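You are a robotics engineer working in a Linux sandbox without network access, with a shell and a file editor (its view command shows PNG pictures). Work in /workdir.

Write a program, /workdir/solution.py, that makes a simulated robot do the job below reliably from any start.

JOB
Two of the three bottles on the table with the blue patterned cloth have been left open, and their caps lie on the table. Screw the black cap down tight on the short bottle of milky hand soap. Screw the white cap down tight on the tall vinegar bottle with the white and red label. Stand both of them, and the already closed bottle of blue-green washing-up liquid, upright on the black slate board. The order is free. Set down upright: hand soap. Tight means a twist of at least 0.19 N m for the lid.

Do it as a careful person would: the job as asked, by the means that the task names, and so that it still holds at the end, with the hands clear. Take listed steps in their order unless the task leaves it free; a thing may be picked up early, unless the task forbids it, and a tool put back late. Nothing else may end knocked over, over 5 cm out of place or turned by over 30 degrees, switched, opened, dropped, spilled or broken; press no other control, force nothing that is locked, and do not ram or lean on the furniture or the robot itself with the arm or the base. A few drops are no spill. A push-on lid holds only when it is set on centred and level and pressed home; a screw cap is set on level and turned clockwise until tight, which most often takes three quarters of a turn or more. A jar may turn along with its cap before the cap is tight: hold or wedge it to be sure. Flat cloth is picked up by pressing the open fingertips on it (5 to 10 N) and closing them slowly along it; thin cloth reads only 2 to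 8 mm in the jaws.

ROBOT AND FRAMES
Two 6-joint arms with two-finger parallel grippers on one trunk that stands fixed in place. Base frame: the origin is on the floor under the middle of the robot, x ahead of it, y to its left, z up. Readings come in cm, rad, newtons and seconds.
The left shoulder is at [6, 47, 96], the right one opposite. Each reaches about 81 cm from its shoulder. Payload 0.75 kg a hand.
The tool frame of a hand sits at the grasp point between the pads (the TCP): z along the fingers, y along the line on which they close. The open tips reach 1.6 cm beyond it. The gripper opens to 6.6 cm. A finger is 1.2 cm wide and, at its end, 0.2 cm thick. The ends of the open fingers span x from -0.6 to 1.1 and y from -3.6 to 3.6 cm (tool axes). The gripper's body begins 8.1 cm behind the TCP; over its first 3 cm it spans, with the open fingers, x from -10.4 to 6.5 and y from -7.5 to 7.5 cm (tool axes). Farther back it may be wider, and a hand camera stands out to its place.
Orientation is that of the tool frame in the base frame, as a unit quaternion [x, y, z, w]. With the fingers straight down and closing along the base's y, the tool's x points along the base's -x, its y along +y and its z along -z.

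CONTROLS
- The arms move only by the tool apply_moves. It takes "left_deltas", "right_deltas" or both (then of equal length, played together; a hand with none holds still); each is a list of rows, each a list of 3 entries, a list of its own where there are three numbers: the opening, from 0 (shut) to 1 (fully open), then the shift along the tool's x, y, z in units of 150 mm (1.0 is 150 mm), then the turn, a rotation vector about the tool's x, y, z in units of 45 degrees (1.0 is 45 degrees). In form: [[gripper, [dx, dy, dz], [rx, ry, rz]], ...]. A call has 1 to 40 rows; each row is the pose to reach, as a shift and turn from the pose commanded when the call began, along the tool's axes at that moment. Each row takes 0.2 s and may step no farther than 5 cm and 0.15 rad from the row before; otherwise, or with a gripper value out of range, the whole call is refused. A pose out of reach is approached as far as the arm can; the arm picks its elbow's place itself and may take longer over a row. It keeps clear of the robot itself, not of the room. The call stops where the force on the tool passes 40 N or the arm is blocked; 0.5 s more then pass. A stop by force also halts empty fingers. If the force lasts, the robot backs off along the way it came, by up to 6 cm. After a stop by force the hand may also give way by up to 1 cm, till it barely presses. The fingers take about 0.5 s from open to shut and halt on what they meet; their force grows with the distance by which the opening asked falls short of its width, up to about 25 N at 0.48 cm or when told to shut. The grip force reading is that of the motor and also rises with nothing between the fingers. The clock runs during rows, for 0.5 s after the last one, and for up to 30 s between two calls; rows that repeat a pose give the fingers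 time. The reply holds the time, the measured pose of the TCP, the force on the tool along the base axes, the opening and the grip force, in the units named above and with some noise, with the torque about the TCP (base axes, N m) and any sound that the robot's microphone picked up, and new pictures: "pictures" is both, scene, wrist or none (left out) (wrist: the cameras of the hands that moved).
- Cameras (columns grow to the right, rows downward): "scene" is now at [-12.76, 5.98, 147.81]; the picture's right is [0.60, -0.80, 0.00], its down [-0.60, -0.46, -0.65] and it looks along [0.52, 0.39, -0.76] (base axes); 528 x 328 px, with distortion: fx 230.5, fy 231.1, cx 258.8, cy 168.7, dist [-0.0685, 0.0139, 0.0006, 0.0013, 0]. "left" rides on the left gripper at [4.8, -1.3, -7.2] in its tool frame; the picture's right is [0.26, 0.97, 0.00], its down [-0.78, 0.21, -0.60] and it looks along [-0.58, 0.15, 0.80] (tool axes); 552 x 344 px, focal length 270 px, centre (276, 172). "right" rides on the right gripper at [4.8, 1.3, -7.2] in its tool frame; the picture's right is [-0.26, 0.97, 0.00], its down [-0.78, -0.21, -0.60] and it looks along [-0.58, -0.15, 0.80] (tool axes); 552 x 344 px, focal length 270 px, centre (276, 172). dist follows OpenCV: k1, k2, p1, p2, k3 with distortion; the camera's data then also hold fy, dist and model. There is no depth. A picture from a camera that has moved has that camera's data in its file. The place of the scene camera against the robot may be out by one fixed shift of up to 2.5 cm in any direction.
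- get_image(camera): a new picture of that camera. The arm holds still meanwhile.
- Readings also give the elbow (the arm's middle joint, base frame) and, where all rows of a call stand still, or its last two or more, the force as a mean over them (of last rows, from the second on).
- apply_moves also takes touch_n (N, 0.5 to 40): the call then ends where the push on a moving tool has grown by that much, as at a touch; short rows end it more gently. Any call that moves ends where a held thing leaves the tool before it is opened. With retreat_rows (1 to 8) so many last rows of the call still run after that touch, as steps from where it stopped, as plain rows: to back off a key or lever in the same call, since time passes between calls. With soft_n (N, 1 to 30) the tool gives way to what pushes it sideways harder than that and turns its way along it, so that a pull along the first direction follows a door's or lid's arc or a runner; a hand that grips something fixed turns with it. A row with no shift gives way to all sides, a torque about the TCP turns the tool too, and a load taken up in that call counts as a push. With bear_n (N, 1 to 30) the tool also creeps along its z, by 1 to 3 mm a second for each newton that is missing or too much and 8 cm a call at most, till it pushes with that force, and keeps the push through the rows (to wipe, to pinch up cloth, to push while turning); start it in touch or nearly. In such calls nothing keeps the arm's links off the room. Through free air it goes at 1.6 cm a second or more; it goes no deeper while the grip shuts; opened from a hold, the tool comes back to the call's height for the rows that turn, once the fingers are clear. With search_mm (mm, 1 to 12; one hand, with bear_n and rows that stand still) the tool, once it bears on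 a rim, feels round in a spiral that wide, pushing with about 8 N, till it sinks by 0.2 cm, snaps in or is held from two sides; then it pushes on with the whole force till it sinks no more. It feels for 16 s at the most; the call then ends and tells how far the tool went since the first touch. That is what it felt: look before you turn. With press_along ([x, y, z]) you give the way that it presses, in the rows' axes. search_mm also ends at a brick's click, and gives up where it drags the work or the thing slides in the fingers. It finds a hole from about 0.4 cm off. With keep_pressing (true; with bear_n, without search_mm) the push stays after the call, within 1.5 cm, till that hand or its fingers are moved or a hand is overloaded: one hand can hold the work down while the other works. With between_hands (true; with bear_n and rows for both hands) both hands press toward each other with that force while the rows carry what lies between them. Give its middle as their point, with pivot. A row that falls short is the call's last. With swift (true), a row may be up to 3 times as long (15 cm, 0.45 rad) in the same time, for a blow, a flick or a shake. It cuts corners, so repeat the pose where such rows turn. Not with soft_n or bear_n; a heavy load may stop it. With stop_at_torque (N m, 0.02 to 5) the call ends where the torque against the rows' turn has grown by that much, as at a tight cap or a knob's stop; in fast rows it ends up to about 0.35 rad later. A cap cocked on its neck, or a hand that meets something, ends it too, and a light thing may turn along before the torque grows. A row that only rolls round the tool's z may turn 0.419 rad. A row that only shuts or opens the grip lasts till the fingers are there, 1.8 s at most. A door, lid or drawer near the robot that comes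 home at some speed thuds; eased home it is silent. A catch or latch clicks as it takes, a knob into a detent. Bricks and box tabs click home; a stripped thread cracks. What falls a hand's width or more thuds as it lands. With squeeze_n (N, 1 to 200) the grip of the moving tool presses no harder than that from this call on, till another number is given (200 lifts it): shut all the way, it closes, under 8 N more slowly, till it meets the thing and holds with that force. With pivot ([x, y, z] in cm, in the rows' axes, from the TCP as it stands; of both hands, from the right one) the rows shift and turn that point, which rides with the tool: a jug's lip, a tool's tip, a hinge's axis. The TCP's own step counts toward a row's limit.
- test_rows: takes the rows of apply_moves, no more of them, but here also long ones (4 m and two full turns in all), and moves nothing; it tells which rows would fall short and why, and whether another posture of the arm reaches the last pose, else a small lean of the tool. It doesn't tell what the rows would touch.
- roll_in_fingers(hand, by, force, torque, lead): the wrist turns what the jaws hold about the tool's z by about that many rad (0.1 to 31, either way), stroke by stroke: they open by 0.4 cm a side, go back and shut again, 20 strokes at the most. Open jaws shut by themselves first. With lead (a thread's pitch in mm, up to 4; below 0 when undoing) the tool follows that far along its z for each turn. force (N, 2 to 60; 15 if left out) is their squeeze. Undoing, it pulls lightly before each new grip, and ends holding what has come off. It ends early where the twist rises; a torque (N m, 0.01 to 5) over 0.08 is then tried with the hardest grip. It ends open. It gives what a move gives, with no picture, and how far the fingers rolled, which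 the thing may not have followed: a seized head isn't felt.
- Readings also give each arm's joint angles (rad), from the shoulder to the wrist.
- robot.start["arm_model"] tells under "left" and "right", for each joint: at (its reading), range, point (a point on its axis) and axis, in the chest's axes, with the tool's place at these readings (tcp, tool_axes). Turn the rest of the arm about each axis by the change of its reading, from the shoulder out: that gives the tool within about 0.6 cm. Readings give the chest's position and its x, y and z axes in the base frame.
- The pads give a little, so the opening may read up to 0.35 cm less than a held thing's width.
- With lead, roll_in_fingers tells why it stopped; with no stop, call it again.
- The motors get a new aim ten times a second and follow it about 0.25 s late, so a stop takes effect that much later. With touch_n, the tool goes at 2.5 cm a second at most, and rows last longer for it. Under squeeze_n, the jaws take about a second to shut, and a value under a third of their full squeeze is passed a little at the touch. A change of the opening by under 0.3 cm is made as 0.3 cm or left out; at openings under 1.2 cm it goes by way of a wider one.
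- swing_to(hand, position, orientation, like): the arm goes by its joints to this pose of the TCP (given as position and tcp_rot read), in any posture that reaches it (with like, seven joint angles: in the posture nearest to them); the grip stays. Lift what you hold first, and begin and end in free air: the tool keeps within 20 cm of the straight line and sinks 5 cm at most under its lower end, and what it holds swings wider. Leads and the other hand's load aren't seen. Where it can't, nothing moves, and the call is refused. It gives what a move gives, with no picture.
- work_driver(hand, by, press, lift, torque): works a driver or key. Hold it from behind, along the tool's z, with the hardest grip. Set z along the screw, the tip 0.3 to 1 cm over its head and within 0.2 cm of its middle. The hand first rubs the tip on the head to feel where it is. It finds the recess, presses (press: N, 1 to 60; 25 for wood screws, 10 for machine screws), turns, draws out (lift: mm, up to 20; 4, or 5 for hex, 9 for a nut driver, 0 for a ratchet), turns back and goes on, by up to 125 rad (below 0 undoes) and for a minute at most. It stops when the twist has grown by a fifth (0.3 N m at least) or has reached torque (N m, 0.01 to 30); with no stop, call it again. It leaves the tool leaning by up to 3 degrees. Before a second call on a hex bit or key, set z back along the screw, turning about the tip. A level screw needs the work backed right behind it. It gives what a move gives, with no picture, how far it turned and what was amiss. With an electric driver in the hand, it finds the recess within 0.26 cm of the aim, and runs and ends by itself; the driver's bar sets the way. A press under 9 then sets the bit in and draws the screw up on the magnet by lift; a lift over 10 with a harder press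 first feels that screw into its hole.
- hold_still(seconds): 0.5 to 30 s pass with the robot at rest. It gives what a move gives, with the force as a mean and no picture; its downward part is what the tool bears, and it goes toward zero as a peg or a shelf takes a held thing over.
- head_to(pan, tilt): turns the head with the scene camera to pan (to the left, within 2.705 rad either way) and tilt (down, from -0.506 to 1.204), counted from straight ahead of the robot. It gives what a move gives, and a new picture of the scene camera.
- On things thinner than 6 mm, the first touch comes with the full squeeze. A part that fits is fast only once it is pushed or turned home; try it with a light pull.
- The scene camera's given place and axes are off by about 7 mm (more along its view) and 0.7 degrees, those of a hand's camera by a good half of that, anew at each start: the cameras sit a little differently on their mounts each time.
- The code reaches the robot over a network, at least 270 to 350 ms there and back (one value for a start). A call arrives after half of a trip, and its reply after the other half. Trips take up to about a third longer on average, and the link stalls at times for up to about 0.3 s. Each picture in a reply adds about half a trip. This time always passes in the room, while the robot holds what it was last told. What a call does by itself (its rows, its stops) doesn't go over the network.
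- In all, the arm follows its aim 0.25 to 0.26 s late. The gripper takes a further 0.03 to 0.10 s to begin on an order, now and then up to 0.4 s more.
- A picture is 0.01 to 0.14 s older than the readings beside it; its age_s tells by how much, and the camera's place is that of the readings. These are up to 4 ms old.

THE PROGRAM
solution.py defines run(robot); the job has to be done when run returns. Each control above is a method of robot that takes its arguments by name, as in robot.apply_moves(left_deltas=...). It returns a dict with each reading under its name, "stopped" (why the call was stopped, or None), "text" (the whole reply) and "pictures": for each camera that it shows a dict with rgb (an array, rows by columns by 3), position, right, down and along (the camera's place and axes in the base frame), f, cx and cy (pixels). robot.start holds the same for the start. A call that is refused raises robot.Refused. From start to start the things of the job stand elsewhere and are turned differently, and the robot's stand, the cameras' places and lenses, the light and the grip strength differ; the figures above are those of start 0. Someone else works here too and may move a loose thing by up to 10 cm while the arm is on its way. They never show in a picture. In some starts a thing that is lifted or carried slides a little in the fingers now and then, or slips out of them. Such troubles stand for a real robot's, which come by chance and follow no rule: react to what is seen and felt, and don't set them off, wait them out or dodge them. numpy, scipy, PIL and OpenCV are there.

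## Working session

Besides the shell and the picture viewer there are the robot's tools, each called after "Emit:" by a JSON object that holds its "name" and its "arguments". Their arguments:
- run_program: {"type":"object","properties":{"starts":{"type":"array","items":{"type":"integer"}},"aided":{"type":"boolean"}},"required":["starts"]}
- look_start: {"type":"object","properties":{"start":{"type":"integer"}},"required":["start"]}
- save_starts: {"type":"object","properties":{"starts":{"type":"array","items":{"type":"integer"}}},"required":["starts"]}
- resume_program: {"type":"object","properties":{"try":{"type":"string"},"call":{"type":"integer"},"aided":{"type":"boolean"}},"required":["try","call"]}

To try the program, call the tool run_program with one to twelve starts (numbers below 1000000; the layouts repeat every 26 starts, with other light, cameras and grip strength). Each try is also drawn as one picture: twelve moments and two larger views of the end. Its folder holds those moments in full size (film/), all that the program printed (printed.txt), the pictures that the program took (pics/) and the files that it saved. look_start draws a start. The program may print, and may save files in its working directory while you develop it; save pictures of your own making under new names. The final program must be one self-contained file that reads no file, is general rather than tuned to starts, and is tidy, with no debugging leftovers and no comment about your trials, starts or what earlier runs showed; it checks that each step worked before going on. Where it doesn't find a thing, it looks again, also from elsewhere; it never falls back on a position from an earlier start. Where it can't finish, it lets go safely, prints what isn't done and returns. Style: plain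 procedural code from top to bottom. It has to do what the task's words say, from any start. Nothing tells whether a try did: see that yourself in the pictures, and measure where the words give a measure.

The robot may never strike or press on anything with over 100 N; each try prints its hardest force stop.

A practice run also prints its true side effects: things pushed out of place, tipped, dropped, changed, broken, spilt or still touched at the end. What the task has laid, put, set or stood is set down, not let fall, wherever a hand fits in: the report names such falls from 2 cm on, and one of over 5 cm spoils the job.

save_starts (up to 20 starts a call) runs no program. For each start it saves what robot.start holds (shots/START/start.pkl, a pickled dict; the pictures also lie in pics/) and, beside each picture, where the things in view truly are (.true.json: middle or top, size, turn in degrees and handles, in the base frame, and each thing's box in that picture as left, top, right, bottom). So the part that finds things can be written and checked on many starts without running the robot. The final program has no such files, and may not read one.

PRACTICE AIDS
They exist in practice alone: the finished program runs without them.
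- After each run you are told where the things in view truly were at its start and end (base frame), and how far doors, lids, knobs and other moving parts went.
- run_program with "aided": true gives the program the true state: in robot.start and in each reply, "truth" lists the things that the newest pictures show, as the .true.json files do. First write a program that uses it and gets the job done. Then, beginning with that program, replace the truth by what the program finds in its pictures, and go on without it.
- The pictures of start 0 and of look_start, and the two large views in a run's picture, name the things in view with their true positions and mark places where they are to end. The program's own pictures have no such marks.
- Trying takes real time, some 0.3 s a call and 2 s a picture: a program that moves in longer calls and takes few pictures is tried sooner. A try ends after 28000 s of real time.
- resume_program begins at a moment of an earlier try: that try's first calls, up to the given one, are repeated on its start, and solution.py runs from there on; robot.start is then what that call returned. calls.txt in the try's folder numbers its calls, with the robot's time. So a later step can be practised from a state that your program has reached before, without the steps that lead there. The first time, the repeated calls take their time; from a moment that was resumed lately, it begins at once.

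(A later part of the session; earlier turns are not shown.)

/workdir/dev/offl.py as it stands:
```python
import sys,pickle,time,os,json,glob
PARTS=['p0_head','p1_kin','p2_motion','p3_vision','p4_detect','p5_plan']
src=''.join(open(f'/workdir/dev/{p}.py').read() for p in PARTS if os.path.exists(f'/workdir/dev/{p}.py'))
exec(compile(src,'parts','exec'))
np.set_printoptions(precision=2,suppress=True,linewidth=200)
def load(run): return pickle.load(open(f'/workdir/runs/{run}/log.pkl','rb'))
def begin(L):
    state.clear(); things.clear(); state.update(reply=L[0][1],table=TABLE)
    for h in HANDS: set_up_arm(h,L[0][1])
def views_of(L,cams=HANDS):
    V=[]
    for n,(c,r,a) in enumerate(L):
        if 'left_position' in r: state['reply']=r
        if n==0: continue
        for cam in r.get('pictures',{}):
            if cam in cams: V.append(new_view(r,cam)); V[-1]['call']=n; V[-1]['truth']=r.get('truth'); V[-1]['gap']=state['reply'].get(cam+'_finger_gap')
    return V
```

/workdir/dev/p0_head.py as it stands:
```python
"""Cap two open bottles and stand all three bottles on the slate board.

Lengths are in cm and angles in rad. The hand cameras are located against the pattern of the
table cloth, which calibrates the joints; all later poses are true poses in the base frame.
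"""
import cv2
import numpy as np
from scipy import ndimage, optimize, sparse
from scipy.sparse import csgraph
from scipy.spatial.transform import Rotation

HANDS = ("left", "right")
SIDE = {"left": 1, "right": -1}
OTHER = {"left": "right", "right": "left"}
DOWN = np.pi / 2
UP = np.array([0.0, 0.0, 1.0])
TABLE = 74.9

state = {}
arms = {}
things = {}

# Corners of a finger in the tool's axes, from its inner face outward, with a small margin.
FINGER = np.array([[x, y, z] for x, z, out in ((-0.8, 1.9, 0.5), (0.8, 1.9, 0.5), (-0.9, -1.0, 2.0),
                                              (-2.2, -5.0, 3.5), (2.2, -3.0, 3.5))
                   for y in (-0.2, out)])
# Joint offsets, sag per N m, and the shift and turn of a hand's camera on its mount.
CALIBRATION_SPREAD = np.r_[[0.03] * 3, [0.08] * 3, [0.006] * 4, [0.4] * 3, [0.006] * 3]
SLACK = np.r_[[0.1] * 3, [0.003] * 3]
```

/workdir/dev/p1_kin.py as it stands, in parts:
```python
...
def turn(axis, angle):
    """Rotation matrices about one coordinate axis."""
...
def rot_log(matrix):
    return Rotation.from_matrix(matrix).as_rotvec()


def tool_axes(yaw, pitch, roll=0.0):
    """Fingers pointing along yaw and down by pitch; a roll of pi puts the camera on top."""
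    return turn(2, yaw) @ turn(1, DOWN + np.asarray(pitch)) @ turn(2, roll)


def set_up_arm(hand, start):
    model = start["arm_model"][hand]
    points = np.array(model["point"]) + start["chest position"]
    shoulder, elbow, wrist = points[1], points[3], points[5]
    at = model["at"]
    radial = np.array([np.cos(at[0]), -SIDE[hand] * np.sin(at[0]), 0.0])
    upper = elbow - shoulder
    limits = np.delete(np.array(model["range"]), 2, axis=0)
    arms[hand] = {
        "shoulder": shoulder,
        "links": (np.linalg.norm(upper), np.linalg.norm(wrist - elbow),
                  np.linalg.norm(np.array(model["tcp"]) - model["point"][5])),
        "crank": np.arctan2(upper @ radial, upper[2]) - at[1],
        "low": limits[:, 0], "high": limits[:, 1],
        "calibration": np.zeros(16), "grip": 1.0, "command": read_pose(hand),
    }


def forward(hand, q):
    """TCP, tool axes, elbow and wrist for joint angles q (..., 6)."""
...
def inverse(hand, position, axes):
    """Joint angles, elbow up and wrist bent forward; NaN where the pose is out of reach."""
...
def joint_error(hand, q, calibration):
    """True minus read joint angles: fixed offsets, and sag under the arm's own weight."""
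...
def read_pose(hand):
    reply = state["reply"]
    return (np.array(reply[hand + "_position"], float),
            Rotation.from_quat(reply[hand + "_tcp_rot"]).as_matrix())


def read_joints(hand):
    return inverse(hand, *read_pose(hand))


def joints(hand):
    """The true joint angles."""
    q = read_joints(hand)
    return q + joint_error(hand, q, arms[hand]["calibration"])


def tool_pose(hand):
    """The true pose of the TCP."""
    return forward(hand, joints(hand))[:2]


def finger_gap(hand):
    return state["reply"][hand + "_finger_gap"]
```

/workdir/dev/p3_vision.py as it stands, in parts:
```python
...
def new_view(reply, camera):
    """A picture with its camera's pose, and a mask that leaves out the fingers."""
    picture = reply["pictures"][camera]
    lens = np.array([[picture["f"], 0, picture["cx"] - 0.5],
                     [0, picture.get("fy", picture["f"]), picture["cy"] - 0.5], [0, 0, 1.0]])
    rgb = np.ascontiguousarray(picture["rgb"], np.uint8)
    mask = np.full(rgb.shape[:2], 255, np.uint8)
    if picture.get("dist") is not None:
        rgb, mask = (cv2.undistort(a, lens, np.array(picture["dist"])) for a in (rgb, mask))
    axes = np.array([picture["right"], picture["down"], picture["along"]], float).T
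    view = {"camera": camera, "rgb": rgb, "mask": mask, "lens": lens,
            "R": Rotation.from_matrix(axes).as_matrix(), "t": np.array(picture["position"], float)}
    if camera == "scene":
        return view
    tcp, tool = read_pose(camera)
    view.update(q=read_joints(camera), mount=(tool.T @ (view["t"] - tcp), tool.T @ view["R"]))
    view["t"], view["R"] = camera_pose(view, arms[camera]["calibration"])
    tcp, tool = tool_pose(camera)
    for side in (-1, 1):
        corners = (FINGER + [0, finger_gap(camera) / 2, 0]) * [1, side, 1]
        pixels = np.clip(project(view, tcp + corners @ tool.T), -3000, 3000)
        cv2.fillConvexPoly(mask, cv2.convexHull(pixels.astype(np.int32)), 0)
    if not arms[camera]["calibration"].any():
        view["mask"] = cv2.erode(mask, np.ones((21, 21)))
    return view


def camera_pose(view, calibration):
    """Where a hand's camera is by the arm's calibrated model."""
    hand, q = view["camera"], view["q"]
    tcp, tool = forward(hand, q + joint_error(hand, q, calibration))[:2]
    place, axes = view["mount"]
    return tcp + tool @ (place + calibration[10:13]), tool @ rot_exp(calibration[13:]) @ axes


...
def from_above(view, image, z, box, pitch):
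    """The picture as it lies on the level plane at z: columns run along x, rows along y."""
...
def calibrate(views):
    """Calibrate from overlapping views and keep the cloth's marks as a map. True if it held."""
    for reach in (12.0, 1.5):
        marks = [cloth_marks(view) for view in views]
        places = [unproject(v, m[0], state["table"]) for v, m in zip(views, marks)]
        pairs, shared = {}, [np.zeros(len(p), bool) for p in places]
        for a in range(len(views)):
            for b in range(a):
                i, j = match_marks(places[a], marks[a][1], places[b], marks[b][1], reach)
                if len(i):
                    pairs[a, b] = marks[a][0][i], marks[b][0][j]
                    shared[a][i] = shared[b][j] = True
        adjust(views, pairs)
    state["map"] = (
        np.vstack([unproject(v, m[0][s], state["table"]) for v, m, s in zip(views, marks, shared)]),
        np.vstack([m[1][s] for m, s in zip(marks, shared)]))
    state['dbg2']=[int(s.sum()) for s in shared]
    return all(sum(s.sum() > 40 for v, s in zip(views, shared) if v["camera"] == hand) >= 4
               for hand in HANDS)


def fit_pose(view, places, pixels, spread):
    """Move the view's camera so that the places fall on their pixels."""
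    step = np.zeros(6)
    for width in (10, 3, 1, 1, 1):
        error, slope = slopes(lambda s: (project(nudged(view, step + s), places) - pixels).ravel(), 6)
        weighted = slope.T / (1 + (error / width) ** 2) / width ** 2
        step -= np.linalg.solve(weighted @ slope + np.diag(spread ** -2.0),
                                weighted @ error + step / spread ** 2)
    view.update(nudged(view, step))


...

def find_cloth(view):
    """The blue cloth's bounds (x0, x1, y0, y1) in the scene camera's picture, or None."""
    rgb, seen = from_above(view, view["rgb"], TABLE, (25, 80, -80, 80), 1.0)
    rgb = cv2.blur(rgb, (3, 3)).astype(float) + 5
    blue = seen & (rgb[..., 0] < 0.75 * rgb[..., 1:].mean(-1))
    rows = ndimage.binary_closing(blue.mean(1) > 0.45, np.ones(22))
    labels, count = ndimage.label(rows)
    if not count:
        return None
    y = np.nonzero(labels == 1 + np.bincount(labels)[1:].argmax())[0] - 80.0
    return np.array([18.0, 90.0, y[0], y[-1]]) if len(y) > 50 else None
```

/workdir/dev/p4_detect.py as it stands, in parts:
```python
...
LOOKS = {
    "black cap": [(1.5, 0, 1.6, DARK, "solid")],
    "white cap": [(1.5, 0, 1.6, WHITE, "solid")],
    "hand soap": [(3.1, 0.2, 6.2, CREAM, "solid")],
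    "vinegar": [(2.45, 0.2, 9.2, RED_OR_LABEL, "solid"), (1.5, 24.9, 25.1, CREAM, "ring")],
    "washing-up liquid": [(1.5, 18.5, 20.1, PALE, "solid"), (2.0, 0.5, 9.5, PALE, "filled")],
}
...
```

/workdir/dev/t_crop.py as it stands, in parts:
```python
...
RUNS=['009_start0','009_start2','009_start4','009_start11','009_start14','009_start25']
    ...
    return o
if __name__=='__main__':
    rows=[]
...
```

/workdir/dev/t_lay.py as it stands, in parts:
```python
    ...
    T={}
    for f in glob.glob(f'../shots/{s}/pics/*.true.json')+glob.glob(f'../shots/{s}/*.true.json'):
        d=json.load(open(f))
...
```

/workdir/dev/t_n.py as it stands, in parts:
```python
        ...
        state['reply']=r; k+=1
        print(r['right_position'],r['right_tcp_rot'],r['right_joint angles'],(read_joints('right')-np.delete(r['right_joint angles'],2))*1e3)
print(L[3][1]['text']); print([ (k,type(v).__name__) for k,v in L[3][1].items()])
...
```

```bash
cd /workdir/dev
python3 - <<'E'
s=open('p1_kin.py').read()
s=s.replace('''    limits = np.delete(np.array(model["range"]), 2, axis=0)
''','''    limits = np.delete(np.array(model["range"]), 2, axis=0)
    tcp, tool = read_pose(hand)
    place, axes = given_pose(start["pictures"][hand])
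''')
s=s.replace('''        "calibration": np.zeros(16), "grip": 1.0, "command": read_pose(hand),
''','''        "mount": (tool.T @ (place - tcp), tool.T @ axes),
        "calibration": np.zeros(16), "lead": np.zeros(6), "grip": 1.0,
''')
s=s.replace('''def read_joints(hand):''','''def given_pose(picture):
    axes = np.array([picture["right"], picture["down"], picture["along"]], float).T
    return np.array(picture["position"], float), Rotation.from_matrix(axes).as_matrix()


def read_joints(hand):''')
open('p1_kin.py','w').write(s)
s=open('p3_vision.py').read()
a=s.index('    axes = np.array([picture["right"]'); b=s.index('    view["t"], view["R"] = camera_pose(view, arms')
s=s[:a]+'''    view = {"camera": camera, "rgb": rgb, "mask": mask, "lens": lens}
    if camera == "scene":
        view["t"], view["R"] = given_pose(picture)
        return view
    view["q"] = read_joints(camera)
'''+s[b:]
s=s.replace('place, axes = view["mount"]','place, axes = arms[hand]["mount"]')
a=s.index('def fit_pose'); 
s=s[:a]+'''def find_cloth(view):
    """The y of the blue cloth's middle in the scene camera's picture, or None."""
    rgb, seen = from_above(view, view["rgb"], TABLE, (25, 80, -90, 90), 1.0)
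    rgb = cv2.blur(rgb, (3, 3)).astype(float) + 5
    blue = (seen & (rgb[..., 0] < 0.7 * rgb[..., 1:].mean(-1))).mean(1)
    shares = ndimage.uniform_filter1d(blue, CLOTH_WIDTH, mode="constant")
    return shares.argmax() - 90.0 if shares.max() > 0.35 else None
'''
a=s.index('    state["map"] = ('); b=s.index("    state['dbg2']")
s=s[:a]+s[b:]
open('p3_vision.py','w').write(s)
s=open('p0_head.py').read()
s=s.replace('TABLE = 74.9\n','TABLE = 74.9\nCLOTH_WIDTH = 80\n')
s=s.replace('SLACK = np.r_[[0.1] * 3, [0.003] * 3]\n','''SLACK = np.r_[[0.06] * 3, [0.002] * 3]
# How far the aim of each joint has to lead it before it moves.
FRICTION = np.array([0.003, 0.015, 0.004, 0.003, 0.005, 0.002])
''')
open('p0_head.py','w').write(s)
E
cat > p2_motion.py <<'E'


# ---------------------------------------------------------------- motion

def call(control, **arguments):
    reply = getattr(state["robot"], control)(**arguments)
    if "left_position" in reply:
        state["reply"] = reply
    return reply


def apply_rows(hand, shifts, turns, **options):
    """One apply_moves call with shifts (cm) and turns (rad) in the tool's axes; True if not stopped."""
    rows = [[arms[hand]["grip"], (s / 15.0).tolist(), (t / (np.pi / 4)).tolist()]
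            for s, t in zip(shifts, turns)]
    stopped = call("apply_moves", **{hand + "_deltas": rows}, **options)["stopped"]
    if stopped:
        arms[hand]["lead"] = np.zeros(6)
    return not stopped


def stand(hand, rows=1, **options):
    return apply_rows(hand, np.zeros((rows, 3)), np.zeros((rows, 3)), **options)


def set_grip(hand, opening, rows=1):
    """Open the fingers to so many cm, or shut them with 0; returns the gap that is left."""
    arms[hand]["grip"] = min(opening / OPEN, 1.0)
    stand(hand, rows)
    return finger_gap(hand)


def send(hand, path, **options):
    """Rows through joint angles as the motors count them, each aim leading by the friction."""
    arm, here = arms[hand], read_joints(hand)
    origin, frame = forward(hand, here + arm["lead"])[:2]
    aims = []
    for q, change in zip(path, np.diff(path, axis=0, prepend=here[None])):
        arm["lead"] = np.clip(arm["lead"] + np.clip(12 * change, -FRICTION, FRICTION), -FRICTION, FRICTION)
        aims.append(q + arm["lead"])
    positions, axes = forward(hand, np.array(aims))[:2]
    return apply_rows(hand, (positions - origin) @ frame, rot_log(frame.T @ axes), **options)


def spaced(hand, path, step):
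    """Resample a path of joint angles into rows of at most step cm, eased at both ends."""
    knots = np.arange(len(path))
    fine = np.linspace(0, knots[-1], 30 * len(path))
    q = np.stack([np.interp(fine, knots, column) for column in path.T], -1)
    positions, axes = forward(hand, q)[:2]
    angles = np.linalg.norm(rot_log(np.swapaxes(axes[:-1], 1, 2) @ axes[1:]), axis=1)
    lengths = np.maximum(np.linalg.norm(np.diff(positions, axis=0), axis=1) / step, angles / 0.115)
    along = np.r_[0, np.cumsum(lengths + 1e-9)]
    weights = np.ones(int(along[-1]) + 2)
    weights[[0, -1]] = 0.5
    marks = np.cumsum(weights) / weights.sum() * along[-1]
    return np.stack([np.interp(marks, along, column) for column in q.T], -1)


def follow(hand, path, step=3.5, **options):
    """Move through true joint angles; after a stop by force, go on slowly from there."""
    path = np.atleast_2d(path)
    path = path - joint_error(hand, path, arms[hand]["calibration"])
    for _ in range(3):
        path = spaced(hand, np.vstack([read_joints(hand), path]), step)
        while len(path) and send(hand, path[:40], **options):
            path = path[40:]
        if not len(path):
            return True
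        path = path[np.abs(path[:40] - read_joints(hand)).max(1).argmin():]
        step = min(step, 1.0)
    return False


def settle(hand, q, tolerance):
    """Repeat a small move until the TCP has come within the tolerance of its aim."""
    for _ in range(8):
        if np.linalg.norm(forward(hand, q)[0] - tool_pose(hand)[0]) < tolerance:
            return True
        follow(hand, q, 1.0)
    return False


def slide(hand, position, axes, step=1.5, tolerance=None):
    """Move the TCP straight to a pose near by."""
    begin = tool_pose(hand)[0]
    path = inverse(hand, np.linspace(begin, position, 6)[1:], np.tile(axes, (5, 1, 1)))
    if np.isnan(path).any() or np.abs(path[0] - joints(hand)).max() > 1.0 or not follow(hand, path, step):
        return False
    if tolerance:
        settle(hand, path[-1], tolerance)
    return True
E
sed -i 's/^CLOTH_WIDTH = 80/CLOTH_WIDTH = 80\nOPEN = 6.6/' p0_head.py
cat > t_cloth.py <<'E'
from t_crop import *
for run in RUNS:
    L=load(run); begin(L); S=views_of(L,['scene'])[0]
    print(run,find_cloth(S))
E
python3 t_cloth.py
```

```text
009_start0 20.0
009_start2 9.0
009_start4 6.0
009_start11 2.0
009_start14 -10.0
009_start25 -10.0
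```

```bash
cd /workdir/dev; cat > p5_plan.py <<'E'


# ---------------------------------------------------------------- planning

# Each thing as stacked cylinders (radius, top) and, for bottles, the heights that matter.
SHAPES = {
    "washing-up liquid": [(3.8, 13.0), (2.7, 15.0), (1.5, 20.1)],
    "hand soap": [(3.2, 10.5), (2.4, 12.2), (1.5, 16.2)],
    "vinegar": [(2.5, 18.5), (1.5, 27.2)],
    "black cap": [(1.5, 1.6)],
    "white cap": [(1.5, 1.6)],
}
NECK_GRIP = {"washing-up liquid": 17.1, "hand soap": 14.3, "vinegar": 22.8}
BODY_GRIP = {"hand soap": 7.5, "vinegar": 14.0}
MOUTH = {"hand soap": 15.8, "vinegar": 26.8}
CAP_OF = {"hand soap": "black cap", "vinegar": "white cap"}
CAP_GRIP = 1.85
HOLD_PITCH = 0.42
SLATE = np.array([33.0, 13.0, 1.8])
TRUNK_FRONT, TRUNK_TOP = 17.5, 84.0
# The gripper as balls (x, y, z, radius) in the tool's axes; a finger's y counts from its inner face.
FINGER_BALLS = np.array([[0.2, 0.1, 1.0, 0.8], [0.2, 0.4, -0.5, 1.3], [0.1, 0.9, -2.2, 1.8],
                         [1.2, 1.2, -4.0, 1.8], [-1.2, 1.2, -4.0, 1.8], [0, 1.4, -6.2, 2.2]])
HAND_BALLS = np.array([[0, y, -8.7, 2.9] for y in (-5.6, -2.8, 0, 2.8, 5.6)]
                      + [[5.2, -1.4, -7.7, 1.4], [-1, 0, -11.6, 3.2], [-5, 0, -12, 2.2],
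                         [-8.7, 0, -11.6, 3.2], [0, 0, -15.5, 3.8], [0, 0, -20, 3.8]])
TRAVEL = np.array([50, 50, 35, 15, 15, 8])
SAFE = 3.0
YAWS = np.radians(np.arange(-150, 151, 10))


def balls(hand, q, gap):
    """Centres and radii of the balls that stand for the arm at each row of joint angles."""
    tcp, axes, elbow, wrist = forward(hand, q)
    finger = FINGER_BALLS + [0, gap / 2, 0, 0]
    tool = np.vstack([finger, finger * [1, -1, 1, 1], HAND_BALLS * [1, SIDE[hand], 1, 1]])
    centres = [tcp[:, None] + tool[:, :3] @ np.swapaxes(axes, 1, 2),
               np.linspace(elbow, wrist, 7, endpoint=False, axis=1),
               np.linspace(elbow, arms[hand]["shoulder"], 4, axis=1)[:, 1:-1]]
    return np.concatenate(centres, 1), np.r_[tool[:, 3], [4.5], [3.2] * 6, [4.5] * 2]


def beyond(*gaps):
    return np.sqrt(sum(np.maximum(gap, 0) ** 2 for gap in gaps))


def on_slate(points):
    """Coordinates along the slate from its near end, and across it from its middle line."""
    centre, yaw = state["slate"]
    return (points[..., :2] - centre) @ turn(2, yaw)[:2, :2] + [SLATE[0] / 2, 0]


def slate_gaps(points):
    return np.moveaxis(np.abs(on_slate(points) - [SLATE[0] / 2, 0]) - SLATE[:2] / 2, -1, 0)


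def free_distance(points, ignore=()):
    """How far points are from the table, the trunk, the chairs and the things."""
    x, y, z = np.moveaxis(points, -1, 0)
    height = z - state["table"]
    distances = [beyond(x - TRUNK_FRONT, z - TRUNK_TOP),
                 beyond(CLOTH_WIDTH / 2 + 5 - np.abs(y - state["middle"]), height - 12)]
    if "table" not in ignore:
        distances.append(height)
    if state["unsure"]:
        distances.append(beyond(23 - x, height - 27.5))
    if state["slate"]:
        distances.append(beyond(*slate_gaps(points), height - SLATE[2]))
    for name, foot in things.items():
        if name not in ignore:
            aside = np.hypot(x - foot[0], y - foot[1])
            distances += [beyond(aside - radius, z - foot[2] - top) for radius, top in SHAPES[name]]
    return np.min(distances, axis=0)


def within_reach(hand, q):
    """Well inside the joints' ranges, neither stretched out nor with the wrist straight or folded."""
    arm = arms[hand]
    return (np.all((q > arm["low"] + 0.14) & (q < arm["high"] - 0.14), -1)
            & (q[..., 2] - arm["crank"] > 0.75) & (q[..., 4] > 0.33) & (q[..., 4] < 1.76))


def strain(hand, q):
    return 40 * np.maximum(1.05 - (q[..., 2] - arms[hand]["crank"]), 0) + 20 * np.maximum(0.55 - q[..., 4], 0)


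def clearance(hand, q, ignore=(), gap=OPEN):
    """The arm's least distance from everything else, the other arm included."""
    centres, radii = balls(hand, q, gap)
    distances = free_distance(centres, ignore)
    if "other arm" not in ignore:
        other = OTHER[hand]
        others, sizes = balls(other, joints(other)[None], finger_gap(other))
        for centre, size in zip(others[0], sizes):
            distances = np.minimum(distances, np.linalg.norm(centres - centre, axis=-1) - size)
    return (distances - radii).min(1)


def room(hand, q, ignore=(), gap=OPEN):
    """The clearance for joint angles of any shape, and -9 where they are out of reach."""
    result = np.full(q.shape[:-1], -9.0)
    good = within_reach(hand, q)
    if good.any():
        result[good] = clearance(hand, q[good], ignore, gap)
    return result


def crowding(distance):
    """The cost of coming so near to something; infinite where it is too near."""
    return np.where(distance > 0.7, 3 * np.maximum(3.5 - distance, 0) ** 2, np.inf)


def rest_pose(hand):
    return inverse(hand, [27, SIDE[hand] * 46, 113], tool_axes(0.0, 1.35))


def route(hand, goal, ignore=()):
    """A free path of joint angles from where the arm is to the goal, or None."""
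    ends, gap = np.array([joints(hand), goal]), finger_gap(hand)
    tips, axes = forward(hand, ends)[:2]
    inward = (arms[hand]["shoulder"] - tips) * [1, 1, 0]
    inward /= np.linalg.norm(inward, axis=1, keepdims=True)
    vias = np.vstack([inverse(hand, tips + up * UP + back * inward - out * axes[..., 2], axes)
                      for up in (0, 5, 11, 18, 27) for back in (0, 8, 18) for out in (0, 6)])
    vias = np.vstack([vias, np.c_[vias[:, :3], vias.reshape(-1, 2, 6)[:, ::-1].reshape(-1, 6)[:, 3:]]])
    nodes = np.vstack([ends, rest_pose(hand), vias[room(hand, vias, ignore, gap) > SAFE]])
    lengths = np.linalg.norm((nodes[:, None] - nodes) * TRAVEL, axis=-1) + 6
    at_ends, passed = clearance(hand, ends, ignore, gap) - 0.3, set()
    for _ in range(600):
        before = csgraph.dijkstra(lengths, indices=0, return_predecessors=True)[1]
        if before[1] < 0:
            break
        chain = [1]
        while chain[0]:
            chain.insert(0, before[chain[0]])
        for a, b in set(zip(chain, chain[1:])) - passed:
            q = np.linspace(nodes[a], nodes[b], int(lengths[a, b] / 1.5))
            away = np.linalg.norm(forward(hand, q)[0][:, None] - tips, axis=-1)
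            if np.all(clearance(hand, q, ignore, gap) > np.minimum(SAFE, (at_ends + 0.15 * away).min(1))):
                passed.add((a, b))
            else:
                lengths[a, b] = 0
        if passed.issuperset(zip(chain, chain[1:])):
            return nodes[chain[1:]]
    return None


def viewpoints(hand, target, near, far, ignore=()):
    """Free postures that point the fingers at the target and have a clear sight of it."""
    yaw, pitch, roll, distance = state["random"].uniform(
        [-np.pi, 0.85, -np.pi, near], [np.pi, DOWN, np.pi, far], (3000, 4)).T
    axes = tool_axes(yaw, pitch, roll)
    q = inverse(hand, target - distance[:, None] * axes[..., 2], axes)
    q = q[within_reach(hand, q) & (strain(hand, q) < 5) & (np.abs(q[:, 3]) < 1.7)]
    q = q[room(hand, q) > SAFE + 1]
    tcp, axes = forward(hand, q)[:2]
    sight = np.linspace(tcp + axes @ arms[hand]["mount"][0], target, 25, axis=1)[:, :-3]
    return q if state["unsure"] else q[free_distance(sight, ("table", *ignore)).min(1) > 1.5]


def side_joints(hand, points, yaws, pitch, back=0.0):
    """Joint angles that reach for points from the side, with the hand's camera on top."""
    axes = tool_axes(yaws, pitch, np.pi)
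    return inverse(hand, points - back * axes[..., 2], axes)


def entry_cost(hand, points, yaws, pitch, ignore):
    """The cost of reaching in from the side, or of drawing back from there."""
    q = np.array([side_joints(hand, points, yaws, pitch, back) for back in (0, 3, 6, 8.5)])
    cost = crowding(room(hand, q, ("table", *ignore)).min(0)) + strain(hand, q).max(0)
    return np.where(np.abs(np.diff(q, axis=0)).max((0, -1)) < 0.7, cost, np.inf)


def floor_at(points):
    return state["table"] + SLATE[2] * (beyond(*slate_gaps(points)) == 0)


def carry_height(points):
    """The foot's height on the way: just over the cloth, and just over the slate near that."""
    return state["table"] + 1.7 + SLATE[2] * np.clip((11 - beyond(*slate_gaps(points))) / 5, 0, 1)


def standing_room(name, feet, ignore=()):
    """The gap between a thing on each foot and the other things."""
    gaps = [feet[..., 0] - TRUNK_FRONT, CLOTH_WIDTH / 2 - 6 - np.abs(feet[..., 1] - state["middle"])]
    gaps += [np.linalg.norm((feet - foot)[..., :2], axis=-1) - SHAPES[other][0][0]
             for other, foot in things.items() if other not in (name, *ignore)]
    return np.min(gaps, axis=0) - SHAPES[name][0][0]


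def plan_carry(hand, name, pitch, feet, wish, held_yaw=None):
    """The cheapest low way for a bottle over a grid of feet, to an end whose cost is wish.

    Returns the cost and the way as rows of x, y and the hand's yaw."""
    lifted = np.dstack([feet[..., :2], carry_height(feet) + NECK_GRIP[name]])[:, :, None]
    q = side_joints(hand, lifted, YAWS, pitch)
    cost = (crowding(room(hand, q, ("table", name), 3.0)) + strain(hand, q)
            + crowding(standing_room(name, feet) - 0.3)[..., None])
    free = np.isfinite(cost)
    nodes, q, cost = np.argwhere(free), q[free], cost[free]
    places, yaws = feet[nodes[:, 0], nodes[:, 1]], YAWS[nodes[:, 2]]
    starts = np.nonzero(np.linalg.norm((places - things[name])[:, :2], axis=1) < 0.1)[0]
    if held_yaw is None:
        entry = entry_cost(hand, things[name] + NECK_GRIP[name] * UP, yaws[starts], pitch, [name])
    else:
        entry = np.where(np.abs(yaws[starts] - held_yaw) < 0.2, 0, np.inf)
    if not np.isfinite(entry).any():
        return np.inf, None
    a, b = spatial.cKDTree(nodes).query_pairs(1.8, output_type="ndarray").T
    lengths = np.linalg.norm(nodes[a] - nodes[b], axis=1) * (0.4 + 0.08 * (cost[a] + cost[b]))
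    lengths[np.abs(q[a] - q[b]).max(1) > 0.7] = np.inf
    count = len(nodes)
    graph = sparse.coo_matrix((np.r_[lengths, entry + 1], (np.r_[a, starts], np.r_[b, [count] * len(starts)])),
                              (count + 1, count + 1))
    total, before = csgraph.dijkstra(graph, False, count, True)
    total = total[:-1] + wish[nodes[:, 0], nodes[:, 1]]
    ends = np.isfinite(total)
    total[ends] += entry_cost(hand, places[ends] + NECK_GRIP[name] * UP, yaws[ends], pitch, [name])
    if not np.isfinite(total).any():
        return np.inf, None
    chain = [total.argmin()]
    while before[chain[0]] != count:
        chain.insert(0, before[chain[0]])
    return total.min(), np.c_[places[chain, :2], yaws[chain]]


def feet_around(name):
    """A grid of places to stand on that runs through the thing's own."""
    x, y = things[name][:2]
    x, y = np.meshgrid(np.arange(21 + (x - 21) % 1.5, 84, 1.5),
                       np.arange(-33 + (y - state["middle"] + 33) % 1.5, 33, 1.5) + state["middle"])
    return np.dstack([x, y, floor_at(np.dstack([x, y]))])


def plan_move(name, wish_for):
    """The best hand, pitch and way to bring a bottle to a place of the wished kind, or None."""
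    feet = feet_around(name)
    wish = wish_for(name, feet)
    plans = [(*plan_carry(hand, name, pitch, feet, wish), hand, pitch)
             for hand in HANDS for pitch in (0.3, 0.65)]
    cost, way, hand, pitch = min(plans, key=lambda plan: plan[0])
    return None if way is None else {"cost": cost, "way": way, "hand": hand, "pitch": pitch}


def slate_margin(name, feet):
    return -slate_gaps(feet).max(0) - SHAPES[name][0][0]


def slate_places(name, feet):
    """Well inside the slate's edges, and far enough out to leave room for the bottles to come."""
    to_come = sum(other != name and slate_margin(other, things[other]) < 0 for other in NECK_GRIP)
    along, across = np.moveaxis(on_slate(feet), -1, 0)
    cost = 5 * np.maximum(6 + 9.5 * to_come - along, 0) + 1.0 * across ** 2
    margin = slate_margin(name, feet)
    return np.where(margin > 1.0, cost + crowding(margin + 0.7) + crowding(standing_room(name, feet) - 0.5), np.inf)


def cloth_places(name, feet):
    """Open places on the cloth."""
    return (crowding(beyond(*slate_gaps(feet)) - SHAPES[name][0][0])
            + crowding(standing_room(name, feet) / 2.5) + 0.5 * np.abs(feet[..., 1]))


def top_joints(hand, point, roll):
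    """Joint angles with the fingers straight down at a point and the wrist rolled so."""
    q = inverse(hand, point, tool_axes(0.0, DOWN) + np.zeros(np.shape(point)[:-1] + (3, 3)))
    q = np.array(np.broadcast_arrays(*np.moveaxis(q[..., :5], -1, 0), roll))
    return np.moveaxis(q, 0, -1)


def plan_pick(hand, cap):
    """The cost of taking a cap from above, and the best roll of the wrist for it."""
    rolls = np.linspace(-2.8, 2.8, 29)
    q = np.array([top_joints(hand, things[cap] + (CAP_GRIP + up) * UP, rolls) for up in (0, 4, 8)])
    cost = (crowding(room(hand, q, ("table", "other arm", cap), 5.0).min(0)) + strain(hand, q).max(0)
            + 0.3 * np.abs(rolls))
    cost = np.nan_to_num(cost, nan=np.inf, posinf=np.inf)
    return cost.min(), rolls[cost.argmin()]


def plan_hold(hand, name, feet):
    """For each foot: the cost of holding the bottle by its body, and the best yaw for it."""
    cost = entry_cost(hand, feet[..., None, :] + BODY_GRIP[name] * UP, YAWS, HOLD_PITCH,
                      [name, "other arm"])
    return cost.min(-1), YAWS[cost.argmin(-1)]


def work_cost(hand, name, foot):
    """The cost of capping a bottle on this foot with this hand while the other holds it."""
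    q = np.array([top_joints(hand, foot + (MOUTH[name] + up) * UP, np.linspace(-2.8, 2.8, 15))
                  for up in (0.5, 3.5)])
    cost = crowding(room(hand, q, (name, "other arm"), 4.5).min()) + strain(hand, q).max()
    if not np.isfinite(cost):
        return np.inf
    stood, things[name] = things[name], foot
    cost += plan_pick(hand, CAP_OF[name])[0] + plan_hold(OTHER[hand], name, foot)[0]
    things[name] = stood
    return cost


def work_places(name, feet):
    """Places on the cloth where one hand can hold the bottle and the other can cap it."""
    cost = crowding(beyond(*slate_gaps(feet)) - SHAPES[name][0][0]) + crowding(standing_room(name, feet))
    reach = np.array([np.linalg.norm((feet - arms[hand]["shoulder"])[..., :2], axis=-1) for hand in HANDS])
    cost[(reach.min(0) > 54) | (reach.max(0) > 76)] = np.inf
    for i, j in np.argwhere(np.isfinite(cost)):
        cost[i, j] += work_cost(HANDS[reach[:, i, j].argmin()], name, feet[i, j])
    return cost
E
sed -i 's/^from scipy import ndimage, optimize, sparse/from scipy import ndimage, sparse, spatial/' p0_head.py
cat > t_plan.py <<'E'
from offl import *
def layout(s):
    T={}
    for f in glob.glob(f'../shots/{s}/pics/*.true.json'):
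        for t in json.load(open(f))['things']:
            n=t['name'].split()[0]
            T[n+('%d'%t['centre'][1] if n=='lid' else '')]=t
    st=pickle.load(open(f'../shots/{s}/start.pkl','rb'))
    state.clear(); things.clear(); state.update(reply=st,table=TABLE,unsure=False,random=np.random.default_rng(0))
    for h in HANDS: set_up_arm(h,st)
    f=lambda t:np.r_[t['centre'][:2],TABLE]
    things.update({'hand soap':f(T['hand']),'vinegar':f(T['vinegar']),'washing-up liquid':f(T['washing-up'])})
    x,y=things['hand soap'][:2]; y0=y-14
    things['black cap']=np.array([x-10,y0+17,TABLE]); things['white cap']=np.array([x-10,y0-17,TABLE])
    if s==25: y0=-15; things['black cap']=np.array([37,2.,TABLE]); things['white cap']=np.array([37,-32.,TABLE])
    state['middle']=y0; yaw=np.radians((T['slate']['yaw']+90)%180-90)
    state['slate']=(np.array(T['slate']['centre'][:2]),yaw)
    for h in HANDS: put(h,rest_pose(h))
def put(h,q):
    p,R=forward(h,q)[:2]; state['reply']=dict(state['reply']); state['reply'][h+'_position']=p; state['reply'][h+'_tcp_rot']=Rotation.from_matrix(R).as_quat()
def simulate():
    out=[]; todo=list(NECK_GRIP); capped={'washing-up liquid'}
    for _ in range(10):
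        opts=[]
        for n in todo:
            pl=plan_move(n,slate_places if n in capped else work_places)
            if pl:
                opts.append((pl['cost']-(30 if n in capped else 0),n,pl))
                if n in capped and pl['cost']<70: break
        if not opts: out.append('STUCK %s'%todo); break
        c,n,pl=min(opts,key=lambda o:o[0]); h=pl['hand']; w=pl['way']
        q=side_joints(h,things[n]+NECK_GRIP[n]*UP,w[0,2],pl['pitch'],8.5); r=route(h,q)
        things[n]=np.r_[w[-1,:2],floor_at(w[-1,:2])]
        out.append('%s %s%.1f c%.0f n%d r%s>(%s)'%(n[:4],h[0],pl['pitch'],pl['cost'],len(w),len(r) if r is not None else 'NONE','%.0f,%.0f'%tuple(on_slate(things[n]) if n in capped else w[-1,:2])))
        if n in capped: todo.remove(n)
        else: capped.add(n); del things[CAP_OF[n]]; todo.remove(n); todo.insert(0,n)
        if not todo: break
    return out
if __name__=='__main__':
    for s in map(int,sys.argv[1:]):
        layout(s); t=time.time(); o=simulate(); print(s,'%.0fs'%(time.time()-t),' | '.join(o),flush=True)
E
(python3 -W ignore t_plan.py 0 2 4 6 8 10 12 14 16 18 20 22 24 > /tmp/a.txt 2>&1 &  python3 -W ignore t_plan.py 1 3 5 7 9 11 13 15 17 19 21 23 25 > /tmp/b.txt 2>&1; wait; cat /tmp/a.txt /tmp/b.txt)
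```

```text
0 19s wash l0.3 c60 n30 r1>(22,0) | vine l0.3 c5 n8 r1>(35,14) | vine l0.3 c28 n20 r1>(12,-1) | hand l0.3 c8 n14 r1>(34,14) | hand l0.7 c49 n16 r1>(5,-2)
2 19s wash l0.3 c41 n19 r1>(22,1) | hand l0.3 c8 n11 r1>(27,16) | hand l0.7 c33 n22 r1>(11,0) | vine r0.3 c11 n9 r2>(36,-16) | STUCK ['vinegar']
4 21s wash l0.3 c34 n29 r2>(25,0) | vine r0.3 c10 n5 r2>(36,-15) | vine l0.3 c15 n16 r1>(14,-0) | hand l0.3 c4 n6 r1>(36,12) | hand l0.7 c10 n9 r1>(5,-0)
6 21s wash r0.3 c52 n44 r1>(24,-1) | vine r0.3 c6 n10 r2>(28,-14) | vine r0.3 c19 n23 r2>(15,0) | hand l0.7 c8 n7 r1>(40,13) | hand r0.3 c14 n18 r1>(6,0)
8 21s wash l0.3 c33 n23 r1>(25,0) | vine l0.3 c9 n6 r1>(30,11) | vine l0.3 c14 n22 r2>(15,-0) | hand l0.3 c8 n11 r1>(36,14) | hand l0.7 c11 n13 r1>(6,-1)
10 21s wash l0.3 c55 n27 r1>(21,1) | vine l0.3 c11 n12 r1>(23,-8) | vine l0.3 c34 n26 r2>(12,-1) | hand l0.3 c5 n8 r1>(36,14) | hand l0.7 c35 n12 r1>(4,1)
12 22s wash r0.3 c44 n19 r1>(22,-1) | vine r0.3 c2 n3 r2>(29,-15) | vine r0.3 c30 n22 r2>(13,1) | hand l0.7 c8 n7 r1>(40,13) | hand r0.3 c30 n18 r1>(5,-1)
14 23s wash r0.7 c50 n23 r2>(20,0) | hand l0.7 c5 n9 r1>(38,11) | hand r0.7 c43 n20 r1>(10,0) | vine r0.3 c8 n9 r2>(28,-17) | STUCK ['vinegar']
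16 19s wash l0.3 c41 n20 r1>(23,1) | vine r0.3 c11 n10 r2>(36,-15) | vine l0.3 c21 n16 r1>(14,-1) | hand l0.3 c4 n6 r1>(36,12) | hand l0.7 c14 n9 r1>(5,0)
18 19s wash l0.3 c69 n21 r1>(18,1) | hand l0.3 c7 n3 r1>(40,12) | hand l0.3 c47 n10 r1>(7,-0) | vine l0.3 c8 n10 r1>(23,-6) | STUCK ['vinegar']
20 31s hand l0.7 c15 n9 r1>(39,16) | hand r0.3 c79 n20 r2>(14,-0) | wash r0.7 c89 n17 r2>(5,1) | vine r0.3 c5 n8 r2>(33,-14) | STUCK ['vinegar']
22 19s wash l0.3 c46 n26 r1>(22,1) | vine l0.3 c13 n10 r1>(22,-7) | vine l0.3 c30 n26 r2>(12,-0) | hand l0.3 c5 n8 r1>(36,14) | hand l0.7 c31 n12 r1>(5,0)
24 17s wash l0.3 c44 n25 r1>(24,-0) | vine r0.3 c13 n10 r2>(36,-15) | vine l0.3 c18 n16 r1>(15,-1) | hand l0.3 c4 n6 r1>(36,12) | hand l0.7 c13 n10 r1>(6,0)
1 19s wash r0.3 c48 n21 r1>(21,-0) | vine r0.3 c2 n3 r2>(28,-15) | vine r0.3 c33 n21 r2>(11,-0) | hand l0.7 c8 n7 r1>(40,13) | STUCK ['hand soap']
3 21s wash l0.3 c49 n27 r1>(23,1) | vine r0.3 c10 n12 r2>(36,-15) | vine l0.3 c22 n18 r1>(14,-1) | hand l0.3 c5 n8 r1>(36,14) | hand l0.7 c18 n12 r1>(6,0)
5 30s wash r0.3 c74 n41 r1>(21,0) | vine l0.3 c6 n11 r1>(25,-8) | vine r0.3 c32 n22 r2>(11,-0) | hand l0.3 c6 n8 r1>(32,5) | STUCK ['hand soap']
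7 21s vine r0.3 c31 n8 r2>(43,-16) | vine r0.3 c43 n17 r2>(23,-2) | wash r0.3 c28 n20 r1>(12,0) | hand l0.3 c6 n8 r1>(32,5) | STUCK ['hand soap']
9 20s wash l0.3 c40 n21 r1>(24,-0) | vine r0.3 c11 n9 r2>(36,-15) | vine l0.3 c18 n16 r1>(14,-0) | hand l0.3 c4 n6 r1>(36,12) | hand l0.7 c14 n9 r1>(5,0)
11 23s wash r0.3 c54 n18 r1>(20,0) | vine l0.3 c6 n4 r2>(24,-7) | vine l0.3 c40 n20 r2>(10,-1) | hand l0.3 c4 n5 r1>(36,8) | STUCK ['hand soap']
13 20s wash l0.3 c37 n24 r1>(25,1) | vine r0.3 c9 n5 r2>(36,-15) | vine l0.3 c11 n17 r1>(16,-0) | hand l0.3 c4 n6 r1>(36,12) | hand l0.7 c7 n10 r1>(6,0)
15 19s wash l0.3 c49 n27 r1>(22,1) | vine r0.3 c8 n5 r2>(36,-15) | vine l0.3 c28 n16 r1>(12,-0) | hand l0.3 c5 n8 r1>(36,14) | hand l0.7 c34 n11 r1>(4,1)
17 22s wash r0.3 c53 n18 r1>(20,-1) | vine l0.3 c7 n4 r1>(24,-6) | vine l0.3 c37 n20 r2>(10,-0) | hand l0.3 c4 n5 r1>(36,8) | STUCK ['hand soap']
19 20s wash l0.3 c59 n26 r1>(20,1) | hand l0.3 c6 n2 r1>(38,12) | hand l0.7 c38 n10 r1>(10,0) | vine r0.3 c10 n10 r2>(24,-6) | STUCK ['vinegar']
21 19s wash l0.3 c42 n27 r1>(23,0) | vine l0.3 c13 n10 r1>(22,-7) | vine l0.3 c28 n26 r2>(13,-1) | hand l0.3 c5 n8 r1>(36,14) | hand l0.7 c21 n12 r1>(6,0)
23 19s wash l0.3 c52 n19 r1>(20,0) | hand l0.3 c7 n4 r1>(38,14) | hand l0.7 c38 n11 r1>(10,0) | vine r0.3 c10 n5 r2>(36,-15) | STUCK ['vinegar']
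25 17s wash r0.3 c58 n43 r1>(21,-1) | vine r0.3 c6 n11 r2>(30,-16) | vine r0.3 c32 n24 r1>(12,0) | hand r0.3 c16 n12 r1>(25,2) | hand r0.7 c45 n22 r1>(5,-1)
```

```bash
cd /workdir/dev; python3 - <<'E'
s=open('p5_plan.py').read()
a=s.index('def slate_places'); b=s.index('def cloth_places')
s=s[:a]+'''def slate_places(name, feet):
    """Inside the slate's edges, and far enough out to leave room for the bottles to come."""
    widths = [2 * SHAPES[other][0][0] for other in NECK_GRIP
              if other != name and slate_margin(other, things[other]) < 0]
    along, across = np.moveaxis(on_slate(feet), -1, 0)
    spare = (along - SHAPES[name][0][0] - sum(widths)) / (len(widths) + 1)
    cost = 14 * len(widths) * np.maximum(3.2 - spare, 0) ** 2 + 0.3 * across ** 2
    margin = slate_margin(name, feet)
    cost += crowding(margin + 0.7) + crowding(standing_room(name, feet))
    return np.where(margin > 0.6, cost, np.inf)


'''+s[b:]
s=s.replace('crowding(standing_room(name, feet) - 0.3)[..., None]','crowding(standing_room(name, feet))[..., None]')
open('p5_plan.py','w').write(s)
E
(python3 -W ignore t_plan.py 2 14 18 20 7 23 > /tmp/a.txt 2>&1 &  python3 -W ignore t_plan.py 1 5 11 17 19 25 > /tmp/b.txt 2>&1; wait; cat /tmp/a.txt /tmp/b.txt)
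```

```text
2 18s wash l0.3 c47 n19 r1>(22,1) | hand l0.3 c8 n11 r1>(27,16) | hand l0.3 c34 n23 r1>(12,0) | vine r0.3 c11 n9 r2>(36,-16) | vine l0.3 c22 n17 r1>(5,-2)
14 23s wash r0.3 c68 n24 r3>(22,0) | hand l0.7 c5 n9 r1>(38,11) | hand r0.7 c32 n21 r1>(13,-0) | vine r0.3 c8 n9 r2>(28,-17) | vine r0.3 c13 n18 r2>(4,1)
18 31s vine r0.3 c27 n7 r2>(37,-18) | vine r0.3 c72 n20 r2>(23,-2) | wash l0.3 c43 n19 r1>(15,0) | hand l0.3 c4 n3 r1>(38,11) | hand l0.7 c9 n8 r1>(6,1)
20 33s hand l0.7 c15 n9 r1>(39,16) | wash r0.3 c169 n44 r1>(19,0) | vine r0.3 c5 n8 r2>(32,-14) | vine r0.3 c73 n22 r2>(12,-1) | hand r0.3 c27 n18 r1>(5,2)
7 22s vine r0.3 c31 n8 r2>(43,-16) | vine r0.3 c63 n17 r2>(23,-2) | wash r0.7 c46 n21 r2>(14,-1) | hand l0.3 c6 n8 r1>(32,5) | hand l0.3 c18 n13 r1>(5,2)
23 27s vine r0.3 c16 n6 r2>(37,-16) | wash l0.3 c76 n20 r1>(22,2) | vine r0.3 c27 n15 r2>(14,-2) | hand l0.3 c3 n5 r1>(37,13) | hand l0.7 c8 n9 r1>(5,-0)
1 20s wash r0.3 c57 n22 r1>(22,-2) | vine r0.3 c2 n3 r2>(28,-15) | vine r0.3 c20 n23 r2>(14,1) | hand l0.7 c8 n7 r1>(40,13) | hand r0.3 c13 n16 r1>(5,0)
5 28s vine r0.7 c45 n19 r2>(22,-2) | wash r0.3 c74 n25 r1>(21,0) | vine r0.3 c39 n26 r2>(14,-2) | hand l0.3 c6 n8 r1>(32,5) | hand l0.3 c12 n14 r1>(5,1)
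11 30s vine l0.3 c9 n4 r2>(24,-7) | wash l0.3 c83 n19 r1>(21,2) | vine r0.3 c30 n23 r1>(14,-2) | hand l0.3 c4 n5 r1>(36,8) | hand l0.7 c8 n9 r1>(5,0)
17 28s vine l0.3 c9 n4 r1>(24,-6) | wash l0.3 c80 n19 r1>(22,2) | vine r0.3 c25 n23 r2>(14,-2) | hand l0.3 c4 n5 r1>(36,8) | hand l0.7 c8 n9 r1>(5,0)
19 26s vine r0.3 c43 n3 r2>(40,-16) | wash l0.3 c107 n23 r1>(20,1) | vine r0.3 c49 n11 r1>(12,-2) | hand l0.3 c4 n5 r1>(36,8) | hand l0.7 c14 n9 r1>(5,0)
25 21s vine r0.7 c14 n26 r2>(27,-10) | wash r0.3 c67 n29 r1>(21,-1) | vine r0.3 c35 n27 r2>(13,2) | hand r0.3 c16 n12 r1>(25,2) | hand r0.3 c19 n22 r1>(5,-1)
```

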